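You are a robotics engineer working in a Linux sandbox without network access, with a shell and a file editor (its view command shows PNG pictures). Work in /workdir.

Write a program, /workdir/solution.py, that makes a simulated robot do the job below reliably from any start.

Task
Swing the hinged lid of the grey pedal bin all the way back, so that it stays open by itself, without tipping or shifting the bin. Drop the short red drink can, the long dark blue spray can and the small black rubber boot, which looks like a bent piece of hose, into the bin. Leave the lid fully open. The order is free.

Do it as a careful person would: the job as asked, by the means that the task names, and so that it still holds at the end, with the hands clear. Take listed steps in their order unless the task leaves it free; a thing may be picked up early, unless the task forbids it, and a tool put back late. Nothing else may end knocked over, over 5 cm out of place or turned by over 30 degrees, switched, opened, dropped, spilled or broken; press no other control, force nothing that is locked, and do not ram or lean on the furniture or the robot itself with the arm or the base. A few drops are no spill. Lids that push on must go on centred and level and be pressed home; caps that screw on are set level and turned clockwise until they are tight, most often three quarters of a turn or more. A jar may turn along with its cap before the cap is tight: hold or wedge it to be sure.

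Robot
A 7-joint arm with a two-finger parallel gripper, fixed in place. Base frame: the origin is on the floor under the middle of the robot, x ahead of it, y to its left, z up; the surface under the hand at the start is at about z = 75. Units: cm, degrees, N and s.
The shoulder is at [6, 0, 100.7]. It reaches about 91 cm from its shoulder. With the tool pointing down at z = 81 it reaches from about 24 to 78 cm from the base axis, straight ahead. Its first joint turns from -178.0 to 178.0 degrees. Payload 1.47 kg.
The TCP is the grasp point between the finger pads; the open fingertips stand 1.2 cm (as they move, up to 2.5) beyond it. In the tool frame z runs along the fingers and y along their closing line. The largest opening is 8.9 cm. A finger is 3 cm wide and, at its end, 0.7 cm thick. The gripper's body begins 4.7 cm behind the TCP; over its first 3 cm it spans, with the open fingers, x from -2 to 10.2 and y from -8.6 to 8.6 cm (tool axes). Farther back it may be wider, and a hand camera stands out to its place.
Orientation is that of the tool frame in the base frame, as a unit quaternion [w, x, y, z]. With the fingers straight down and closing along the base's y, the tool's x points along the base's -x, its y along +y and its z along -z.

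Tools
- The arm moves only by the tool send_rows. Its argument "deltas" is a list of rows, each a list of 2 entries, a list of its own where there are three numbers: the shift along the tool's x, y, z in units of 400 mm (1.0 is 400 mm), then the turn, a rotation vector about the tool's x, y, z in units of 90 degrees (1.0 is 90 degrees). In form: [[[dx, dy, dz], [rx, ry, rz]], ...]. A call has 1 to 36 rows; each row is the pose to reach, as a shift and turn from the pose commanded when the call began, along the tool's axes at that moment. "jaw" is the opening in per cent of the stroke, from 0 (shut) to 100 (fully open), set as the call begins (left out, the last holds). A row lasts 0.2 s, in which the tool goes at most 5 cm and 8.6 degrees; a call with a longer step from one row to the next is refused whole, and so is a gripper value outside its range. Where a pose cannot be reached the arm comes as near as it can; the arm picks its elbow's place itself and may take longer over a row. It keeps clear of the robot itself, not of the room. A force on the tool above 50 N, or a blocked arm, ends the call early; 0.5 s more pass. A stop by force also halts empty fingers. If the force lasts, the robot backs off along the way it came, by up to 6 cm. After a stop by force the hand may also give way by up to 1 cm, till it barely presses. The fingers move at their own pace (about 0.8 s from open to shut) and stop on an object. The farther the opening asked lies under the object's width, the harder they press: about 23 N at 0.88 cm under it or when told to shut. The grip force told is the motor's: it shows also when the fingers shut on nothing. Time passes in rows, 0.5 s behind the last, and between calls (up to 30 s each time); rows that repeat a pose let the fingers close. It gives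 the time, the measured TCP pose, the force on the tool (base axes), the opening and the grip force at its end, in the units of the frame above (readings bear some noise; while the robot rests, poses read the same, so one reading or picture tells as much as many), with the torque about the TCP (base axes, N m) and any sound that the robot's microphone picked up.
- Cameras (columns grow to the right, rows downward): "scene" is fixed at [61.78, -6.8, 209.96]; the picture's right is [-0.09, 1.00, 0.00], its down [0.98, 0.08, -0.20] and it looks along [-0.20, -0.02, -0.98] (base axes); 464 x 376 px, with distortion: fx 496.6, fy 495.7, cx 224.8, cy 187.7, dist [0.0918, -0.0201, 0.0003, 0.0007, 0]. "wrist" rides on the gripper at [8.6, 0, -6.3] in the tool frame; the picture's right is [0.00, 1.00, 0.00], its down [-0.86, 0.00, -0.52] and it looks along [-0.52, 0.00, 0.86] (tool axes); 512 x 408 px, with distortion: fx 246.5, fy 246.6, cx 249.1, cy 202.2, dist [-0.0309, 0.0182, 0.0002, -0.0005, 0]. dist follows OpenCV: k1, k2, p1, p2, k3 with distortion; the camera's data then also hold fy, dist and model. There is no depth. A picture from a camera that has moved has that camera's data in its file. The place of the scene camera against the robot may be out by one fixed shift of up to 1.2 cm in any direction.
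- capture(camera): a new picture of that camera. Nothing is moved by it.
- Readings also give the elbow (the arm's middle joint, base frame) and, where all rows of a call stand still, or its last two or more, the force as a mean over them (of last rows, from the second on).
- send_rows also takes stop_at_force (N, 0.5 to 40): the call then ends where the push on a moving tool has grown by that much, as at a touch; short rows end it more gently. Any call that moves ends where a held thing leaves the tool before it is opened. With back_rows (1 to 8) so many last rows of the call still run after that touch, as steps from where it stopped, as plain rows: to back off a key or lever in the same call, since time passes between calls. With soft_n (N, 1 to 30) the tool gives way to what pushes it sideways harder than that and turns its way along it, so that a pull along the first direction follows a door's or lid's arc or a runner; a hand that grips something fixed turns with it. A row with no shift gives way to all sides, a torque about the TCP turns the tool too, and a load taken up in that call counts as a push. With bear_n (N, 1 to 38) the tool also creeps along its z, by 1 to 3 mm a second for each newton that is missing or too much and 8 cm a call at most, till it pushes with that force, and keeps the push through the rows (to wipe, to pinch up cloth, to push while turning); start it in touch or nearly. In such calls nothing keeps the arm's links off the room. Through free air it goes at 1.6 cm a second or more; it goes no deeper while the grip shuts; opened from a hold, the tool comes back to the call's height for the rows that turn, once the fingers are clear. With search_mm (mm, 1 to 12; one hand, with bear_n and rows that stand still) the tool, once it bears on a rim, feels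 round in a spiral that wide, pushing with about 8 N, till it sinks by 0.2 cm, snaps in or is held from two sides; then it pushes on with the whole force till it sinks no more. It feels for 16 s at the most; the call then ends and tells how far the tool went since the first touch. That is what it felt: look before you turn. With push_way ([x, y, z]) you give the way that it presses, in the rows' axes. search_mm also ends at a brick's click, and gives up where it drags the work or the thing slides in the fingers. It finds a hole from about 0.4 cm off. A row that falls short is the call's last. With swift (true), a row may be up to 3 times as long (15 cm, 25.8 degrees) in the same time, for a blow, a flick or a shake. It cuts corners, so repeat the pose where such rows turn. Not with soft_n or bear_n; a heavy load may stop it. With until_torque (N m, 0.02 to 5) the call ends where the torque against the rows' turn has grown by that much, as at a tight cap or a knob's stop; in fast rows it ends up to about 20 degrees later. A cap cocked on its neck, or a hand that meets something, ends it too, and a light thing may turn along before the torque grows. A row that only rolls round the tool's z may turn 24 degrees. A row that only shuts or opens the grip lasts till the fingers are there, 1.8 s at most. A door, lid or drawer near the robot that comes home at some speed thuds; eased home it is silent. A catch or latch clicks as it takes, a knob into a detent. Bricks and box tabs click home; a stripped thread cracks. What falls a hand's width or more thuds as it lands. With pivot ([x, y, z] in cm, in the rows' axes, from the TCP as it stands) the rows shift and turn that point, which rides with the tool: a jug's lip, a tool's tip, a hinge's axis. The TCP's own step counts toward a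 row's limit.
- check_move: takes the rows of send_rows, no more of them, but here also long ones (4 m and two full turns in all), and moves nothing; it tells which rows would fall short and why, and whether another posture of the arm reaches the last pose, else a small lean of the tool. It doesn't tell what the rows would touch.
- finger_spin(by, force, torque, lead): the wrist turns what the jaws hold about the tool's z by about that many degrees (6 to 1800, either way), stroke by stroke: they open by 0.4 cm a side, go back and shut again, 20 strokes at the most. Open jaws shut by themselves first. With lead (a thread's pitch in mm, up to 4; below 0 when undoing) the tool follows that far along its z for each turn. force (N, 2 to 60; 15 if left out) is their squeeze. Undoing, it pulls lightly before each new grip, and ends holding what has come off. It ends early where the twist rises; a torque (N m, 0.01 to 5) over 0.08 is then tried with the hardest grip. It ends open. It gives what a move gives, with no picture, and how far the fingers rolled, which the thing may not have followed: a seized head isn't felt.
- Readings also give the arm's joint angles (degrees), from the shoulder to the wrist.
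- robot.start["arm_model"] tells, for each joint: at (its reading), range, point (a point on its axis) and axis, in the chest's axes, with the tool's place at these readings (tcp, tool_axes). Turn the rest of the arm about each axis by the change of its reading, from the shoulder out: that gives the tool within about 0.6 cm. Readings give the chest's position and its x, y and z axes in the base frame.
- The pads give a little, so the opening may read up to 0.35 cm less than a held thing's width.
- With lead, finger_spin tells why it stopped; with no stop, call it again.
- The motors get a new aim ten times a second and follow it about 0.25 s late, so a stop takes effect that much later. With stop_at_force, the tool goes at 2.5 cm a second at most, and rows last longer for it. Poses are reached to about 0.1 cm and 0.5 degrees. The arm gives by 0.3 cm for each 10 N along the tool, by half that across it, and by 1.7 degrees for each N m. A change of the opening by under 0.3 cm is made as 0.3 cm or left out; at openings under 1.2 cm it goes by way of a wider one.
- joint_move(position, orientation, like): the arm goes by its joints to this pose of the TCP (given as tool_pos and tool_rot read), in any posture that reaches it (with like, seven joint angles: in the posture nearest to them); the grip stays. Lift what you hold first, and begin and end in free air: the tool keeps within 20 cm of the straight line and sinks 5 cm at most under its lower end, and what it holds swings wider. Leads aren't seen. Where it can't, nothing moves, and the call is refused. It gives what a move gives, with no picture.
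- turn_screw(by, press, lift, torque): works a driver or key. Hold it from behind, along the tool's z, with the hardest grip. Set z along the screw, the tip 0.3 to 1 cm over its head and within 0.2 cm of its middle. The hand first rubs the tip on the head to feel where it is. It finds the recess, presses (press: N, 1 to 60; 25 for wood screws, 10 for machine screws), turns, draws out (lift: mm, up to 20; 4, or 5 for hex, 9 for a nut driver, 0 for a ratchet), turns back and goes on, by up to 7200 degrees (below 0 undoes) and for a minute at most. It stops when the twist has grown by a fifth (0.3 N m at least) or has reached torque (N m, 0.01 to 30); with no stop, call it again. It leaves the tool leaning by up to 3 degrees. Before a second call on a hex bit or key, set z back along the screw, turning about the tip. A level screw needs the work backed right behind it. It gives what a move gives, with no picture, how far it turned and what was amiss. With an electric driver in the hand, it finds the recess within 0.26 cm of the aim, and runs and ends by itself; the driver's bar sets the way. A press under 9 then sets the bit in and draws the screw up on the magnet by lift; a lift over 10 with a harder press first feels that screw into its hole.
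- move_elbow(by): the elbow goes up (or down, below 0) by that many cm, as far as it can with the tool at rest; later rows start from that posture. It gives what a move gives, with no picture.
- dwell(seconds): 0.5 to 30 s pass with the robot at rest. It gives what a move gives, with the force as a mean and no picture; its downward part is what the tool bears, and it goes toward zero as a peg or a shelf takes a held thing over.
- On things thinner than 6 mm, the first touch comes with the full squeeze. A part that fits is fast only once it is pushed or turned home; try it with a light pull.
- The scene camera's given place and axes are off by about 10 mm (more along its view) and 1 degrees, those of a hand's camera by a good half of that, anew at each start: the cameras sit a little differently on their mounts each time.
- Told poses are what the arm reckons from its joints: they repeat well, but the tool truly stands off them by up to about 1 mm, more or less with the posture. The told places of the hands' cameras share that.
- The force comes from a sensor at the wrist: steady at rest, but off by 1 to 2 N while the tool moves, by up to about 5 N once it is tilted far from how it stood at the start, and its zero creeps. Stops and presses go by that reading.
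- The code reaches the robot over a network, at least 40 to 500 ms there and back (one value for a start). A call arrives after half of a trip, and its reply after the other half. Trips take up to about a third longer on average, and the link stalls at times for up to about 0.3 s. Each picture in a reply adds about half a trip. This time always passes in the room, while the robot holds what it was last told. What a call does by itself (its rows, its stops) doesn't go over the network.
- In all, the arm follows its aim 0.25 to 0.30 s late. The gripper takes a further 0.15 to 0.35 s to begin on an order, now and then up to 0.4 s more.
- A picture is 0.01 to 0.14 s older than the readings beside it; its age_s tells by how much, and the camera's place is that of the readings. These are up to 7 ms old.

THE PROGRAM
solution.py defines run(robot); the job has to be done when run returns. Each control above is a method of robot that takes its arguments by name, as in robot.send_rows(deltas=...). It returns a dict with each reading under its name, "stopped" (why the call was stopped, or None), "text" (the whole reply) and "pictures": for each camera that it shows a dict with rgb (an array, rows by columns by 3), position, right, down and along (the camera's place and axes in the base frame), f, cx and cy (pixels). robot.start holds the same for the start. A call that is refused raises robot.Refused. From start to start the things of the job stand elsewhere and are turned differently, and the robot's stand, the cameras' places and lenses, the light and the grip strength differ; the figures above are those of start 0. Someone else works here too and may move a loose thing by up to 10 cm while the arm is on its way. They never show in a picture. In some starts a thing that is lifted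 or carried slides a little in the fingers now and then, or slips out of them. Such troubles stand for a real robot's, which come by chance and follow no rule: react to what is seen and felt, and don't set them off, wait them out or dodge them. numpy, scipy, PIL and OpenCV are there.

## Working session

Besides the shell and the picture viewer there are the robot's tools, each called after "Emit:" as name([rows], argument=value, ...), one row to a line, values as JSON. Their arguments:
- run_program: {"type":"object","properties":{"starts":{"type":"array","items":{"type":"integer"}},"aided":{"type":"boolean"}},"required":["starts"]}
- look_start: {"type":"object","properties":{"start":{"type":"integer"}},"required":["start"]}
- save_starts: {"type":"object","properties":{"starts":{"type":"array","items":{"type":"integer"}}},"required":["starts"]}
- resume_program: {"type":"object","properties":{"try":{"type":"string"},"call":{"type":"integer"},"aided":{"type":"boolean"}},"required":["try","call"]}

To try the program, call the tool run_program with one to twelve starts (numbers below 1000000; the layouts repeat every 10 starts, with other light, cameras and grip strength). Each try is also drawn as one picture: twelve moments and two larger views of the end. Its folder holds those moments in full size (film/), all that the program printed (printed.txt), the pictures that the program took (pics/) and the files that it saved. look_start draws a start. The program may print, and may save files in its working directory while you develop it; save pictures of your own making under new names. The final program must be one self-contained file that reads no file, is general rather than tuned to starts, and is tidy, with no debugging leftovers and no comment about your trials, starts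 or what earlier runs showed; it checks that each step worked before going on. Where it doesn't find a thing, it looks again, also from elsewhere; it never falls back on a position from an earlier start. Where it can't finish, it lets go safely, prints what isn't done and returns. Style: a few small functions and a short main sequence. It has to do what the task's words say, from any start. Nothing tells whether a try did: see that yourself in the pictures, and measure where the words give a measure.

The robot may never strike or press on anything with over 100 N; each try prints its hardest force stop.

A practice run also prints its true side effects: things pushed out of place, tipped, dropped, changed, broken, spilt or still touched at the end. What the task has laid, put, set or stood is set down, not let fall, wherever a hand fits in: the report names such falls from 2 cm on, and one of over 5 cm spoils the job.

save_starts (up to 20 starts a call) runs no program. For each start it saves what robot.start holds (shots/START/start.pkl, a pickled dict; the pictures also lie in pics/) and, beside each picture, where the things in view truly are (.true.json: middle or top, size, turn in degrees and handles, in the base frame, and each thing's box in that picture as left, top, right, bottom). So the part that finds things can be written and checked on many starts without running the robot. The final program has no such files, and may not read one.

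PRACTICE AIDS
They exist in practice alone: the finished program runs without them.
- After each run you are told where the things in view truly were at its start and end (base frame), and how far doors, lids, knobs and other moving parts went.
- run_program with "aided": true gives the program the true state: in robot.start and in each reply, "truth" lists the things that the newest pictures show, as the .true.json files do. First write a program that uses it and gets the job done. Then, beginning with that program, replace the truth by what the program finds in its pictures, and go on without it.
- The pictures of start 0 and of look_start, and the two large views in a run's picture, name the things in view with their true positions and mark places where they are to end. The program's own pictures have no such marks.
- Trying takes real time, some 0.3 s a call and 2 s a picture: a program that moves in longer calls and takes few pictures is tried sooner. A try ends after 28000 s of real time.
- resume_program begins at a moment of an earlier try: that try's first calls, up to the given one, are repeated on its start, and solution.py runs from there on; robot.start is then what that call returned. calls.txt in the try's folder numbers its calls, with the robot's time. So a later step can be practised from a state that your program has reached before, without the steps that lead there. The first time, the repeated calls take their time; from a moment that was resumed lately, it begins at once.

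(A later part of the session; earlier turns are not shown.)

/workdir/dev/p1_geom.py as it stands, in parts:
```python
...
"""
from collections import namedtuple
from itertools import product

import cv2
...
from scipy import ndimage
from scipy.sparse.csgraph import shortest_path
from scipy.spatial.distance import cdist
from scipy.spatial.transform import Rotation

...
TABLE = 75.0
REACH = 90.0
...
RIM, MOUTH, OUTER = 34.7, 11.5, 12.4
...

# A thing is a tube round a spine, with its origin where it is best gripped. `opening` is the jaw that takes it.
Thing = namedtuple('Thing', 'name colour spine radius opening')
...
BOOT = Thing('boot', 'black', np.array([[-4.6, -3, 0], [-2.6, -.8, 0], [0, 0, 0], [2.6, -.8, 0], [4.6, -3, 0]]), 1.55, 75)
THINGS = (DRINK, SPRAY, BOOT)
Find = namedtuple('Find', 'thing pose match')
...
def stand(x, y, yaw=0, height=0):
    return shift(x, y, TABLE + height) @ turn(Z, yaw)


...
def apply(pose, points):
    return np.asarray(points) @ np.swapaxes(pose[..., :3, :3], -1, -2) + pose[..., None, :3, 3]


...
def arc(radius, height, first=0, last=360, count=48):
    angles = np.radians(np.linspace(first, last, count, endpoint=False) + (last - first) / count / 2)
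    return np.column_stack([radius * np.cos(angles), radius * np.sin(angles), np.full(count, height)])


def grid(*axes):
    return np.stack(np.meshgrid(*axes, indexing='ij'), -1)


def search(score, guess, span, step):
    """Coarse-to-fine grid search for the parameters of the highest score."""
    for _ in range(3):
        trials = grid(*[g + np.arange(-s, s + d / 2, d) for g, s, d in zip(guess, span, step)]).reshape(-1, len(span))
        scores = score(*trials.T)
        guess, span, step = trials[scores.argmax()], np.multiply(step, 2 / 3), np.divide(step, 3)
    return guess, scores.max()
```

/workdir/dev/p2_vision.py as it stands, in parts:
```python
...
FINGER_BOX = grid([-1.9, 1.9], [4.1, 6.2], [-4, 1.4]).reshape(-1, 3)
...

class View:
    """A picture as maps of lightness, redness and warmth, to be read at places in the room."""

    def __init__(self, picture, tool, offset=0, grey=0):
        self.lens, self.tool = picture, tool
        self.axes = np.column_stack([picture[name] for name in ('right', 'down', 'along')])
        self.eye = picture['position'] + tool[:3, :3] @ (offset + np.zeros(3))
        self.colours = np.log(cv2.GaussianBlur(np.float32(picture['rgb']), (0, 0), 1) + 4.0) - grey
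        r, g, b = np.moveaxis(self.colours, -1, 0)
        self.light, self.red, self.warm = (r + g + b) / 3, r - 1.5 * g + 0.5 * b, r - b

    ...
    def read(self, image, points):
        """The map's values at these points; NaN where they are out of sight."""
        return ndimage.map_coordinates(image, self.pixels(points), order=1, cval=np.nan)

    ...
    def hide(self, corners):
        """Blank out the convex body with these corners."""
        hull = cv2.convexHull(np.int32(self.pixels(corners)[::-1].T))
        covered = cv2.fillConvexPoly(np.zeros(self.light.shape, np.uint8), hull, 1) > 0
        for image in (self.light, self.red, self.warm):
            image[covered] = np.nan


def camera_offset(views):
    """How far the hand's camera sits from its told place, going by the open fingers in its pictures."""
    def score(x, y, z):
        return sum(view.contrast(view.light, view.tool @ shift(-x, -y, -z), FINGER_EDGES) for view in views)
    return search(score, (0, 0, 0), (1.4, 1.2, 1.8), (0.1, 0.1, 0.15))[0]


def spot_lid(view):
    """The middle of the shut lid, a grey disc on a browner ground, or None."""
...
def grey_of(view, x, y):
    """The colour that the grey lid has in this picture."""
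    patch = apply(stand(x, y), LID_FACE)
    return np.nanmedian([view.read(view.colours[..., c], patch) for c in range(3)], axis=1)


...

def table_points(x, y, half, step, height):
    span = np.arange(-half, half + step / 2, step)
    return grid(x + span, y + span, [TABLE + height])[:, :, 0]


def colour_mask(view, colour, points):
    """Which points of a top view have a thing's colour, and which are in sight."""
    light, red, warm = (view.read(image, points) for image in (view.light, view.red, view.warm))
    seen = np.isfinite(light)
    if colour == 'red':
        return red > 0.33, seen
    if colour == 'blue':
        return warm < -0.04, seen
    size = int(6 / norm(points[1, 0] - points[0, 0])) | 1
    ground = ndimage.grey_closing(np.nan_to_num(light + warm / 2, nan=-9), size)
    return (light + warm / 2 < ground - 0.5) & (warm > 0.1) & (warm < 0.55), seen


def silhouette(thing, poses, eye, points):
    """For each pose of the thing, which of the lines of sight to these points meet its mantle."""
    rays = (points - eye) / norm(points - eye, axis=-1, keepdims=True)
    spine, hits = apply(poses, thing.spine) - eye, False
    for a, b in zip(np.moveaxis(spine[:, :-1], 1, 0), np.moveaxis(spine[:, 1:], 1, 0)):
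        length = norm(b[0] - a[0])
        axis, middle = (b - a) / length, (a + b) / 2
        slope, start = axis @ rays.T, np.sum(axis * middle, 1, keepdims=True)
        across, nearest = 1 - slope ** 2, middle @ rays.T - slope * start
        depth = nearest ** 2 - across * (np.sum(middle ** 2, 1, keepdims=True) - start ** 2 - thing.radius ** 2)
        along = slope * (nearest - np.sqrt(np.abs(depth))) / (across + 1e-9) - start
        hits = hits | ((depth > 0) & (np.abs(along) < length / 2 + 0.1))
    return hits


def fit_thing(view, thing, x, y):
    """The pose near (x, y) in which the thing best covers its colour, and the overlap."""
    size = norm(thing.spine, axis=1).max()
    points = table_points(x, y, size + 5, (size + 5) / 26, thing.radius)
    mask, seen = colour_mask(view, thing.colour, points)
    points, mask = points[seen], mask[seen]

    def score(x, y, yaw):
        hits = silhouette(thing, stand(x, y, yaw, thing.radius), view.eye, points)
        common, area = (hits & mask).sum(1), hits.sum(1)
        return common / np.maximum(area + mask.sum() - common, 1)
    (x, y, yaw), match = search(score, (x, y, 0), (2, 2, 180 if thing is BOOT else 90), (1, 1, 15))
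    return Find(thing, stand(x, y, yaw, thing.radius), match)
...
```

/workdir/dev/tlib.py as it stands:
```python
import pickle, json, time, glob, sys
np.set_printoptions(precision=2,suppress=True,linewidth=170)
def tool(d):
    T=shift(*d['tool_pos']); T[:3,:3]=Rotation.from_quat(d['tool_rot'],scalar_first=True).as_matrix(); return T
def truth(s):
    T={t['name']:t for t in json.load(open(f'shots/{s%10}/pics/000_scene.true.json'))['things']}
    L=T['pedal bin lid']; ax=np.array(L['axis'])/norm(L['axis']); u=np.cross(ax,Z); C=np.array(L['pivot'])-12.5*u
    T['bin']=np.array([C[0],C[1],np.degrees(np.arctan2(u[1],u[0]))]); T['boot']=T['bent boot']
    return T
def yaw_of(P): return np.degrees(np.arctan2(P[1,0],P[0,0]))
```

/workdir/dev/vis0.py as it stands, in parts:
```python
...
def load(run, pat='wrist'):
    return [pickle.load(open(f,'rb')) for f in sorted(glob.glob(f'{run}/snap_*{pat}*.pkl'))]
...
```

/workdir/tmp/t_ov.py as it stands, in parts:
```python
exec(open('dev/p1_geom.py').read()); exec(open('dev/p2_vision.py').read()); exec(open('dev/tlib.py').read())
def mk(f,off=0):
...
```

View /workdir/tmp/o.png

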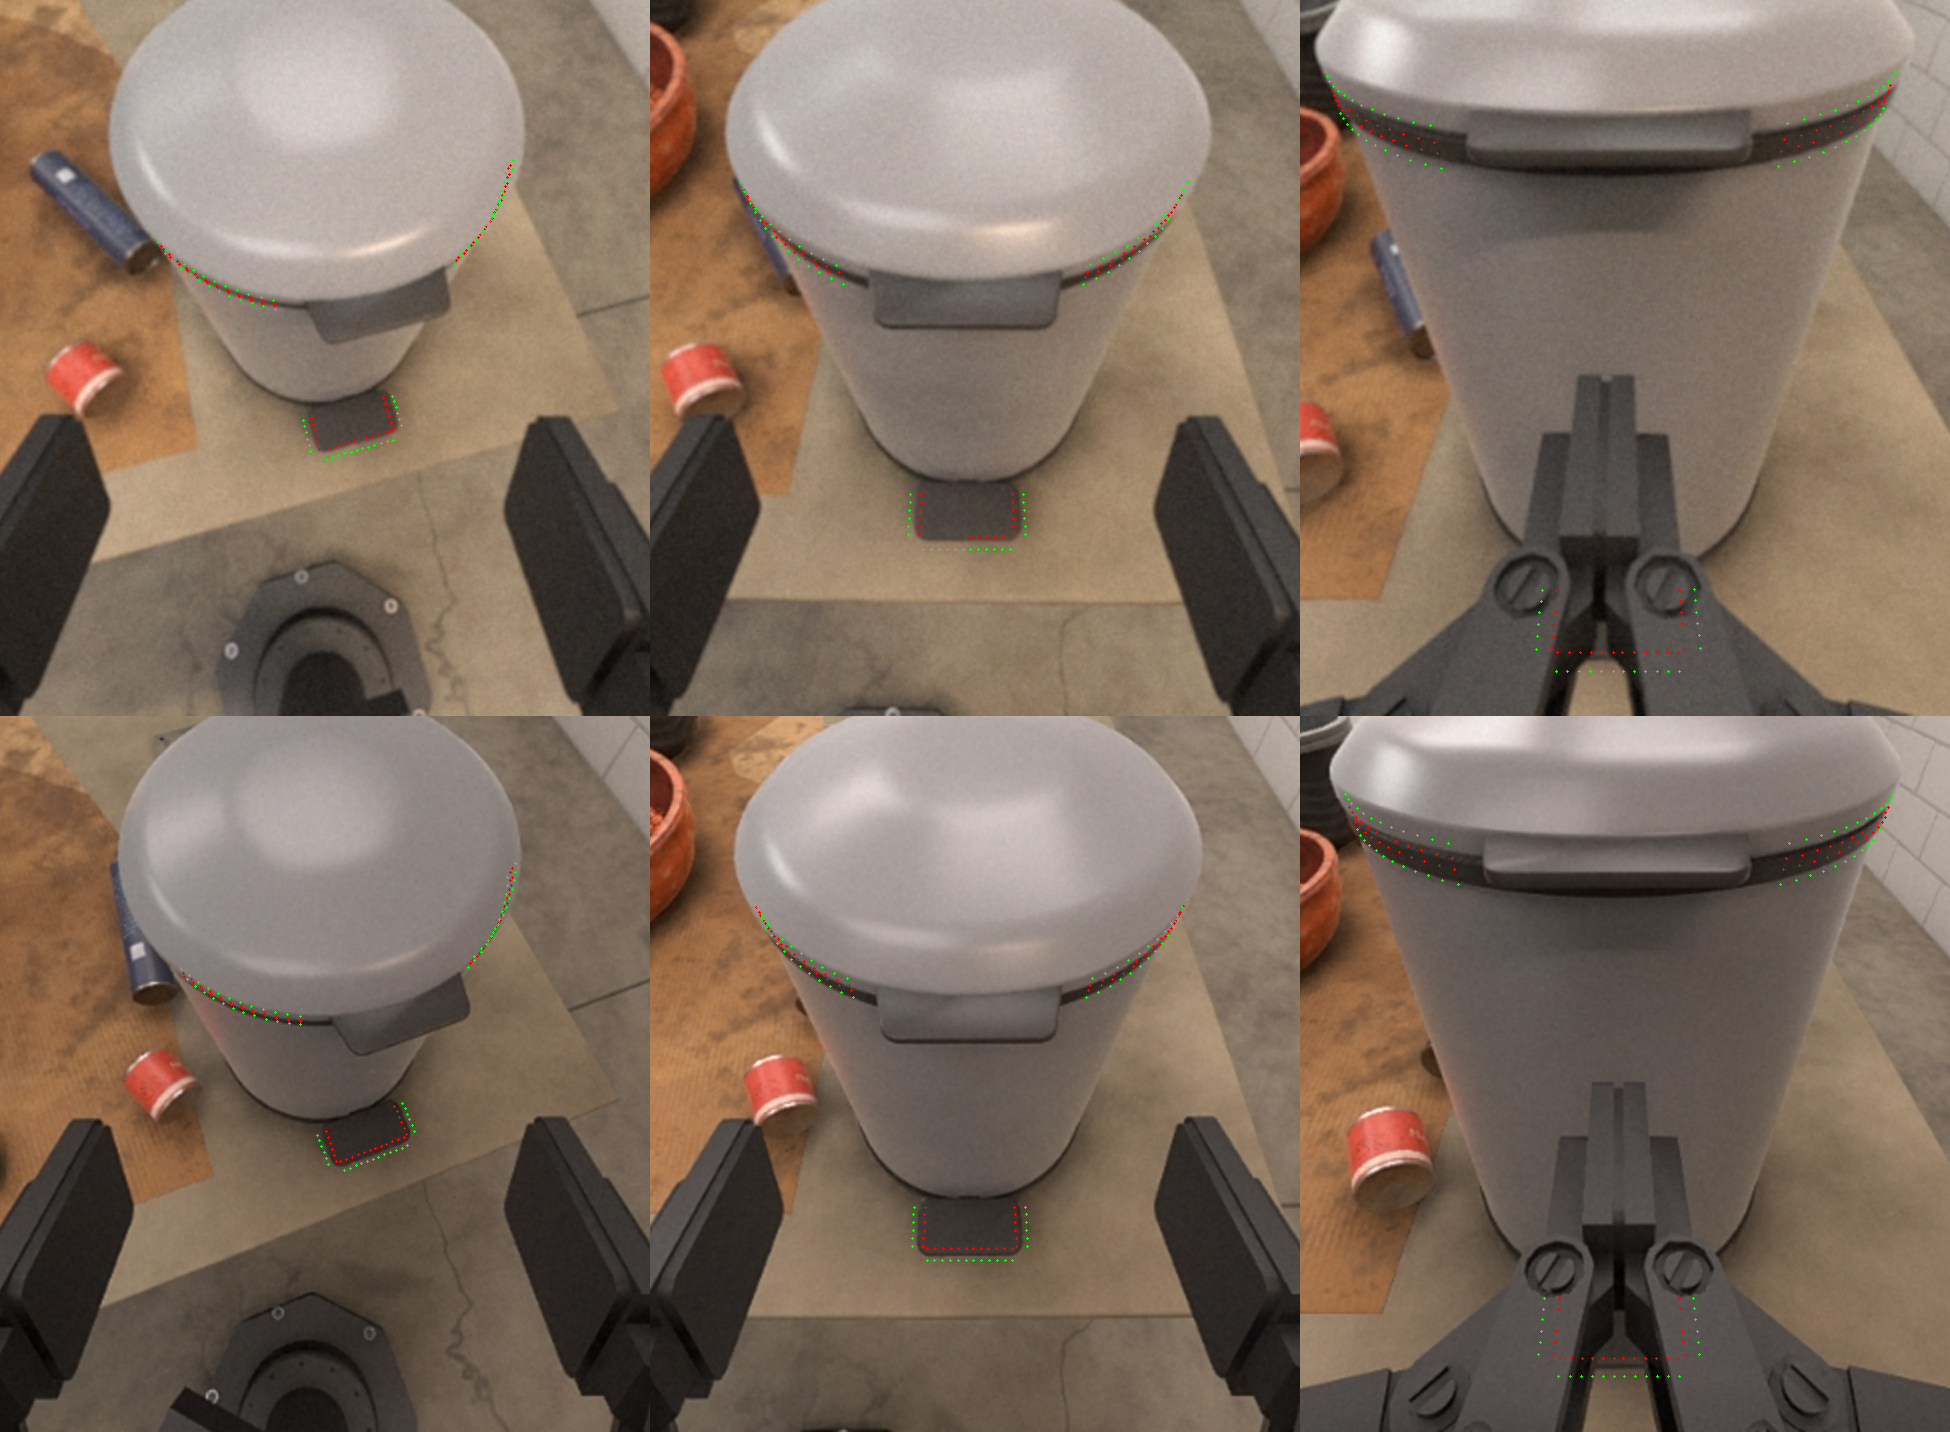

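```bash
cd /workdir && python3 - <<'EOF'
import re
p=open('dev/p1_geom.py').read()
p=p.replace('''from collections import namedtuple
from itertools import product
''','''from collections import namedtuple
''').replace('''from scipy.sparse.csgraph import shortest_path
from scipy.spatial.distance import cdist
''','''from scipy.spatial import KDTree
''')
a=p.index('# A thing is a tube'); b=p.index('THINGS = ')
p=p[:a]+'''# A thing is a tube round a spine. It is gripped at its origin, across x or turned from there by one of `skews`.
Thing = namedtuple('Thing', 'name colour spine radius skews')
SPRAY = Thing('spray can', 'blue', np.array([[-10, 0, 0], [10, 0, 0]]), 2.8, [0])
DRINK = Thing('drink can', 'red', np.array([[-2.4, 0, 0], [2.4, 0, 0]]), 3.25, [0, 90])
UPRIGHT = DRINK._replace(spine=DRINK.spine[:, ::-1], skews=[0, -45, 45, 90])
BOOT = Thing('boot', 'black', np.array([[-4.6, -3, 0], [-2.6, -0.8, 0], [0, 0, 0], [2.6, -0.8, 0], [4.6, -3, 0]]),
             1.5, [0, -20, 20, -40, 40])
'''+p[b:]
p=p.replace("guess, span, step = trials[scores.argmax()], np.multiply(step, 2 / 3), np.divide(step, 3)",
 "guess, span, step = trials[scores.argmax()], np.minimum(span, np.multiply(step, 2 / 3)), np.divide(step, 3)")
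open('dev/p1_geom.py','w').write(p)
v=open('dev/p2_vision.py').read()
v=v.replace("for image in (self.light, self.red, self.warm):\n            image[covered]","for image in (self.colours, self.light, self.red, self.warm):\n            image[covered]")
a=v.index('def table_points')
v=v[:a]+'''def colour_mask(view, colour, points):
    """Which points of a top view have a thing's colour, and which are in sight."""
    light, red, warm = (view.read(image, points) for image in (view.light, view.red, view.warm))
    if colour == 'red':
        mask = red > 0.33
    elif colour == 'blue':
        mask = ndimage.binary_closing(warm < -0.04, iterations=2)
    else:
        glow = np.nan_to_num(light + warm / 2, nan=-9)
        mask = (glow < ndimage.grey_closing(glow, 17) - 0.5) & (warm > -0.04) & (warm < 0.55)
    return ndimage.binary_opening(mask), np.isfinite(light)


def silhouette(thing, poses, eye, points):
    """For each pose of the thing, which of the lines of sight to these points meet its mantle."""
    rays = (points - eye) / norm(points - eye, axis=-1, keepdims=True)
    spine, hits = np.moveaxis(apply(poses, thing.spine) - eye, 1, 0), False
    for a, b in zip(spine, spine[1:]):
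        length = norm(b[0] - a[0])
        axis, middle = (b - a) / length, (a + b) / 2
        slope, start = axis @ rays.T, np.sum(axis * middle, 1, keepdims=True)
        across, nearest = 1 - slope ** 2, middle @ rays.T - slope * start
        depth = nearest ** 2 - across * (np.sum(middle ** 2, 1, keepdims=True) - start ** 2 - thing.radius ** 2)
        along = slope * (nearest - np.sqrt(np.abs(depth))) / (across + 1e-9) - start
        hits = hits | ((depth > 0) & (np.abs(along) < length / 2 + 0.1))
    return hits


def fit_thing(view, thing, points, blob):
    """The pose in which the thing best covers a blob of its colour, given as a mask over points in sight."""
    middle = points[blob].mean(0)
    near = blob | (norm(points - middle, axis=1) < norm(thing.spine, axis=1).max() + thing.radius + 1.5)
    points, blob = points[near], blob[near]

    def score(x, y, yaw):
        hits = silhouette(thing, stand(x, y, yaw, thing.radius), view.eye, points)
        return (hits & blob).sum(1) / (hits | blob).sum(1)
    (x, y, yaw), match = search(score, (*middle[:2], 0), (2, 2, 180 if thing is BOOT else 90), (1, 1, 15))
    return Find(thing, stand(x, y, yaw, thing.radius), match)


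def locate(view, thing):
    """The best match for a thing within the arm's reach, or None."""
    points = TOP_VIEW + thing.radius * Z
    mask, seen = colour_mask(view, thing.colour, points)
    labels = ndimage.label(mask)[0][seen]
    size = 2 * thing.radius * norm(np.diff(thing.spine, axis=0), axis=1).sum() / CELL ** 2
    areas = np.bincount(labels)
    blobs = [labels == k for k in np.flatnonzero((areas > 0.4 * size) & (areas < 4 * size))]
    finds = [fit_thing(view, shape, points[seen], blob) for shape in ((DRINK, UPRIGHT) if thing is DRINK else [thing])
             for blob in blobs if 25 < norm(points[seen][blob, :2].mean(0)) < REACH]
    return max((find for find in finds if find.match > MATCH), key=lambda find: find.match, default=None)
'''
v=v.replace('''

class View:''','''CELL, MATCH = 0.4, 0.0
TOP_VIEW = grid(np.arange(-40, REACH + 15, CELL), np.arange(-REACH - 15, REACH + 15, CELL), [TABLE])[:, :, 0]


class View:''',1)
open('dev/p2_vision.py','w').write(v)
EOF
cat > tmp/t_loc.py <<'EOF'
exec(open('dev/p1_geom.py').read()); exec(open('dev/p2_vision.py').read()); exec(open('dev/tlib.py').read())
import warnings; warnings.simplefilter('ignore')
cam=sys.argv[1]; a,b=int(sys.argv[2]),int(sys.argv[3])
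BIN_BODY=np.vstack([arc(OUTER+1,0),arc(OUTER+1.5,RIM+2)])
ALL=[]; _f=fit_thing
def fit_thing(*a):
    f=_f(*a); ALL.append(f); return f
for s in range(a,b):
    d=pickle.load(open(f'shots/{s}/start.pkl','rb')); T=truth(s); tl=tool(d)
    v=View(d['pictures'][cam],tl); off=0
    if cam=='wrist':
        off=camera_offset([v]); v=View(d['pictures'][cam],tl,off); xy=T['bin'][:2]
        for sg in (1,-1): v.hide(apply(tl,FINGER_BOX*[1,sg,1]))
    else: xy=spot_lid(v)
    grey=grey_of(v,*xy)
    if not np.isfinite(grey).all(): continue
    v=View(d['pictures'][cam],tl,off,grey)
    v.hide(apply(stand(*xy),BIN_BODY))
    if cam=='wrist':
        for sg in (1,-1): v.hide(apply(tl,FINGER_BOX*[1,sg,1]))
    out=f'{s:3d}'
    for th in THINGS:
        ALL.clear(); t0=time.time(); f=locate(v,th); dt=time.time()-t0
        E=[norm(f.pose[:2,3]-T[th.name]['centre'][:2]) for f in ALL]
        tr=max([(f.match,e) for f,e in zip(ALL,E) if e<7 and f.thing is th],default=(0,0)); fa=max([(f.match,e) for f,e in zip(ALL,E) if e>=7],default=(0,0))
        up=max([f.match for f,e in zip(ALL,E) if e<7 and f.thing is UPRIGHT],default=0)
        out+=f" | {th.name[:5]} m={tr[0]:.2f} e={tr[1]:3.1f} false={fa[0]:.2f} n={len(ALL)} t={dt:.1f}"+(f' up={up:.2f}' if th is DRINK else '')
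    print(out,flush=True)
EOF
(python3 tmp/t_loc.py wrist 0 50 > tmp/l1.txt &  python3 tmp/t_loc.py wrist 50 100 > tmp/l2.txt; wait); cat tmp/l1.txt; awk '{print}' tmp/l2.txt | cut -c1-3,98-
```

```text
  0 | drink m=0.93 e=0.8 false=0.00 n=2 t=0.1 up=0.37 | spray m=0.77 e=0.4 false=0.00 n=1 t=0.2 | boot m=0.72 e=2.1 false=0.00 n=1 t=0.5
  1 | drink m=0.93 e=0.3 false=0.00 n=2 t=0.1 up=0.45 | spray m=0.80 e=0.1 false=0.00 n=1 t=0.1 | boot m=0.85 e=2.0 false=0.00 n=1 t=0.3
  2 | drink m=0.91 e=0.7 false=0.00 n=2 t=0.1 up=0.53 | spray m=0.79 e=0.3 false=0.00 n=1 t=0.1 | boot m=0.69 e=1.5 false=0.00 n=1 t=0.2
  3 | drink m=0.91 e=0.8 false=0.00 n=2 t=0.2 up=0.46 | spray m=0.76 e=1.0 false=0.00 n=1 t=0.1 | boot m=0.81 e=2.6 false=0.00 n=1 t=0.2
  5 | drink m=0.93 e=0.4 false=0.00 n=2 t=0.2 up=0.41 | spray m=0.78 e=1.1 false=0.00 n=1 t=0.3 | boot m=0.74 e=1.4 false=0.00 n=1 t=0.6
  6 | drink m=0.88 e=0.7 false=0.00 n=2 t=0.2 up=0.59 | spray m=0.74 e=1.0 false=0.00 n=1 t=0.3 | boot m=0.65 e=1.5 false=0.00 n=1 t=0.4
  7 | drink m=0.92 e=0.3 false=0.00 n=2 t=0.2 up=0.50 | spray m=0.75 e=0.4 false=0.00 n=1 t=0.3 | boot m=0.83 e=2.0 false=0.00 n=1 t=0.6
  8 | drink m=0.89 e=1.3 false=0.00 n=2 t=0.1 up=0.42 | spray m=0.00 e=0.0 false=0.00 n=0 t=0.0 | boot m=0.70 e=2.8 false=0.00 n=1 t=0.2
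  9 | drink m=0.92 e=0.2 false=0.00 n=2 t=0.1 up=0.65 | spray m=0.93 e=0.4 false=0.00 n=1 t=0.1 | boot m=0.00 e=0.0 false=0.00 n=0 t=0.0
 10 | drink m=0.92 e=0.2 false=0.00 n=2 t=0.1 up=0.34 | spray m=0.77 e=0.7 false=0.00 n=1 t=0.2 | boot m=0.72 e=2.1 false=0.00 n=1 t=0.2
 11 | drink m=0.92 e=0.9 false=0.00 n=2 t=0.1 up=0.44 | spray m=0.80 e=0.1 false=0.00 n=1 t=0.1 | boot m=0.85 e=1.6 false=0.00 n=1 t=0.2
 12 | drink m=0.93 e=0.3 false=0.00 n=2 t=0.1 up=0.52 | spray m=0.78 e=0.2 false=0.00 n=1 t=0.1 | boot m=0.67 e=2.2 false=0.00 n=1 t=0.3
 15 | drink m=0.94 e=0.7 false=0.00 n=2 t=0.1 up=0.41 | spray m=0.75 e=0.8 false=0.00 n=1 t=0.1 | boot m=0.71 e=2.2 false=0.00 n=1 t=0.2
 16 | drink m=0.94 e=0.5 false=0.00 n=2 t=0.1 up=0.59 | spray m=0.79 e=0.5 false=0.00 n=1 t=0.2 | boot m=0.61 e=3.0 false=0.00 n=1 t=0.1
 17 | drink m=0.93 e=0.7 false=0.00 n=2 t=0.1 up=0.48 | spray m=0.75 e=0.3 false=0.00 n=1 t=0.1 | boot m=0.88 e=1.8 false=0.00 n=1 t=0.3
 18 | drink m=0.92 e=0.5 false=0.00 n=2 t=0.2 up=0.44 | spray m=0.00 e=0.0 false=0.00 n=0 t=0.0 | boot m=0.78 e=2.1 false=0.00 n=1 t=0.1
 19 | drink m=0.89 e=0.6 false=0.00 n=2 t=0.1 up=0.64 | spray m=0.96 e=0.6 false=0.00 n=1 t=0.1 | boot m=0.00 e=0.0 false=0.00 n=0 t=0.1
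 20 | drink m=0.94 e=0.3 false=0.00 n=2 t=0.1 up=0.34 | spray m=0.78 e=1.0 false=0.00 n=1 t=0.3 | boot m=0.79 e=2.0 false=0.00 n=1 t=0.3
 21 | drink m=0.93 e=0.4 false=0.00 n=2 t=0.1 up=0.45 | spray m=0.79 e=0.4 false=0.00 n=1 t=0.1 | boot m=0.85 e=1.7 false=0.00 n=1 t=0.3
 22 | drink m=0.91 e=0.7 false=0.00 n=2 t=0.1 up=0.54 | spray m=0.80 e=0.4 false=0.00 n=1 t=0.1 | boot m=0.72 e=1.7 false=0.00 n=1 t=0.3
 23 | drink m=0.91 e=0.3 false=0.00 n=2 t=0.1 up=0.46 | spray m=0.76 e=0.6 false=0.00 n=1 t=0.1 | boot m=0.78 e=2.1 false=0.00 n=1 t=0.2
 25 | drink m=0.92 e=1.0 false=0.00 n=2 t=0.1 up=0.40 | spray m=0.69 e=0.8 false=0.00 n=1 t=0.2 | boot m=0.68 e=2.3 false=0.00 n=1 t=0.4
 26 | drink m=0.94 e=0.2 false=0.00 n=2 t=0.1 up=0.59 | spray m=0.76 e=1.0 false=0.00 n=1 t=0.1 | boot m=0.65 e=2.2 false=0.00 n=1 t=0.2
 27 | drink m=0.93 e=0.6 false=0.00 n=2 t=0.1 up=0.50 | spray m=0.78 e=1.1 false=0.00 n=1 t=0.3 | boot m=0.82 e=2.3 false=0.00 n=1 t=0.3
 28 | drink m=0.93 e=0.8 false=0.00 n=2 t=0.1 up=0.40 | spray m=0.00 e=0.0 false=0.00 n=0 t=0.1 | boot m=0.86 e=1.8 false=0.00 n=1 t=0.2
 29 | drink m=0.87 e=0.8 false=0.00 n=2 t=0.2 up=0.65 | spray m=0.95 e=0.9 false=0.00 n=1 t=0.1 | boot m=0.00 e=0.0 false=0.00 n=0 t=0.1
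 30 | drink m=0.92 e=0.2 false=0.00 n=2 t=0.1 up=0.37 | spray m=0.80 e=0.1 false=0.00 n=1 t=0.2 | boot m=0.79 e=1.7 false=0.00 n=1 t=0.2
 31 | drink m=0.92 e=0.3 false=0.00 n=2 t=0.2 up=0.45 | spray m=0.80 e=0.3 false=0.00 n=1 t=0.1 | boot m=0.86 e=2.0 false=0.00 n=1 t=0.3
 32 | drink m=0.93 e=0.7 false=0.00 n=2 t=0.1 up=0.51 | spray m=0.78 e=0.7 false=0.00 n=1 t=0.1 | boot m=0.68 e=1.5 false=0.00 n=1 t=0.3
 33 | drink m=0.91 e=0.2 false=0.00 n=2 t=0.2 up=0.46 | spray m=0.75 e=1.0 false=0.00 n=1 t=0.1 | boot m=0.79 e=2.6 false=0.00 n=1 t=0.2
 35 | drink m=0.96 e=0.8 false=0.00 n=2 t=0.1 up=0.40 | spray m=0.73 e=0.9 false=0.00 n=1 t=0.1 | boot m=0.69 e=2.6 false=0.00 n=1 t=0.5
 36 | drink m=0.92 e=0.2 false=0.00 n=2 t=0.1 up=0.60 | spray m=0.74 e=1.0 false=0.00 n=1 t=0.1 | boot m=0.63 e=1.6 false=0.00 n=1 t=0.1
 37 | drink m=0.93 e=1.2 false=0.00 n=2 t=0.2 up=0.48 | spray m=0.74 e=0.8 false=0.00 n=1 t=0.2 | boot m=0.82 e=1.3 false=0.00 n=1 t=0.5
 38 | drink m=0.93 e=1.0 false=0.00 n=2 t=0.1 up=0.40 | spray m=0.00 e=0.0 false=0.00 n=0 t=0.1 | boot m=0.84 e=2.0 false=0.00 n=1 t=0.3
 39 | drink m=0.87 e=0.8 false=0.00 n=2 t=0.1 up=0.61 | spray m=0.93 e=1.3 false=0.00 n=1 t=0.1 | boot m=0.00 e=0.0 false=0.48 n=1 t=0.5
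 40 | drink m=0.92 e=0.2 false=0.41 n=4 t=0.1 up=0.36 | spray m=0.80 e=1.2 false=0.00 n=1 t=0.1 | boot m=0.80 e=2.7 false=0.00 n=1 t=0.3
 41 | drink m=0.91 e=0.7 false=0.00 n=2 t=0.1 up=0.45 | spray m=0.78 e=0.2 false=0.00 n=1 t=0.2 | boot m=0.87 e=1.7 false=0.00 n=1 t=0.5
 42 | drink m=0.93 e=0.1 false=0.00 n=2 t=0.2 up=0.52 | spray m=0.76 e=0.8 false=0.00 n=1 t=0.1 | boot m=0.66 e=2.3 false=0.00 n=1 t=0.3
 43 | drink m=0.94 e=1.1 false=0.00 n=2 t=0.1 up=0.49 | spray m=0.77 e=1.2 false=0.00 n=1 t=0.2 | boot m=0.80 e=2.1 false=0.00 n=1 t=0.3
 45 | drink m=0.92 e=0.9 false=0.00 n=2 t=0.2 up=0.39 | spray m=0.62 e=2.2 false=0.00 n=1 t=0.3 | boot m=0.68 e=2.2 false=0.27 n=2 t=0.5
 46 | drink m=0.89 e=0.7 false=0.00 n=2 t=0.1 up=0.60 | spray m=0.75 e=0.9 false=0.00 n=1 t=0.1 | boot m=0.66 e=1.9 false=0.00 n=1 t=0.2
 47 | drink m=0.91 e=0.6 false=0.00 n=2 t=0.2 up=0.50 | spray m=0.70 e=0.5 false=0.00 n=1 t=0.2 | boot m=0.82 e=1.9 false=0.00 n=1 t=0.3
 48 | drink m=0.92 e=1.0 false=0.00 n=2 t=0.2 up=0.41 | spray m=0.00 e=0.0 false=0.00 n=0 t=0.1 | boot m=0.77 e=1.9 false=0.00 n=1 t=0.2
 49 | drink m=0.88 e=0.6 false=0.00 n=2 t=0.2 up=0.65 | spray m=0.93 e=0.4 false=0.00 n=1 t=0.2 | boot m=0.00 e=0.0 false=0.00 n=0 t=0.1
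 50 boot m=0.77 e=1.7 false=0.00 n=1 t=0.6
 51 boot m=0.85 e=2.1 false=0.00 n=1 t=0.2
 52 boot m=0.65 e=1.9 false=0.00 n=1 t=0.2
 53 boot m=0.76 e=2.2 false=0.00 n=1 t=0.3
 55 boot m=0.68 e=3.8 false=0.00 n=1 t=0.6
 56 boot m=0.56 e=2.6 false=0.36 n=2 t=0.7
 57 boot m=0.84 e=2.0 false=0.00 n=1 t=0.6
 58 boot m=0.88 e=2.7 false=0.43 n=2 t=0.3
 59 boot m=0.00 e=0.0 false=0.00 n=0 t=0.0
 60 boot m=0.78 e=1.7 false=0.00 n=1 t=0.2
 61 boot m=0.84 e=1.4 false=0.00 n=1 t=0.3
 62 boot m=0.70 e=1.9 false=0.00 n=1 t=0.2
 63 boot m=0.73 e=2.8 false=0.00 n=1 t=0.2
 65 boot m=0.64 e=1.5 false=0.32 n=2 t=0.4
 66 boot m=0.64 e=2.2 false=0.00 n=1 t=0.2
 67 boot m=0.83 e=2.1 false=0.00 n=1 t=0.2
 68 boot m=0.82 e=1.8 false=0.40 n=2 t=0.3
 69 boot m=0.00 e=0.0 false=0.00 n=0 t=0.0
 70 boot m=0.80 e=1.5 false=0.00 n=1 t=0.3
 71 boot m=0.86 e=1.9 false=0.00 n=1 t=0.2
 72 boot m=0.61 e=2.6 false=0.00 n=1 t=0.2
 73 boot m=0.81 e=2.0 false=0.00 n=1 t=0.4
 75 boot m=0.70 e=2.7 false=0.00 n=1 t=0.4
 76 boot m=0.59 e=2.0 false=0.00 n=1 t=0.2
 77 boot m=0.86 e=1.5 false=0.00 n=1 t=0.2
 78 boot m=0.87 e=2.3 false=0.50 n=2 t=0.4
 79 boot m=0.00 e=0.0 false=0.00 n=0 t=0.0
 80 boot m=0.80 e=2.3 false=0.00 n=1 t=0.3
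 81 boot m=0.88 e=1.8 false=0.00 n=1 t=0.2
 82 boot m=0.68 e=2.3 false=0.00 n=1 t=0.2
 83 boot m=0.81 e=1.8 false=0.00 n=1 t=0.5
 85 boot m=0.70 e=2.0 false=0.29 n=2 t=0.8
 86 boot m=0.63 e=3.4 false=0.00 n=1 t=0.3
 87 boot m=0.83 e=2.2 false=0.00 n=1 t=0.3
 88 boot m=0.80 e=2.1 false=0.00 n=1 t=0.1
 89 boot m=0.00 e=0.0 false=0.00 n=0 t=0.1
 90 boot m=0.80 e=1.9 false=0.00 n=1 t=0.2
 91 boot m=0.85 e=1.4 false=0.00 n=1 t=0.3
 92 boot m=0.69 e=1.9 false=0.00 n=1 t=0.2
 93 boot m=0.77 e=2.3 false=0.00 n=1 t=0.4
 95 boot m=0.68 e=1.9 false=0.28 n=2 t=0.4
 96 boot m=0.57 e=1.8 false=0.00 n=1 t=0.2
 97 boot m=0.81 e=1.8 false=0.00 n=1 t=0.4
 98 boot m=0.00 e=0.0 false=0.00 n=0 t=0.1
 99 boot m=0.00 e=0.0 false=0.00 n=0 t=0.0
```

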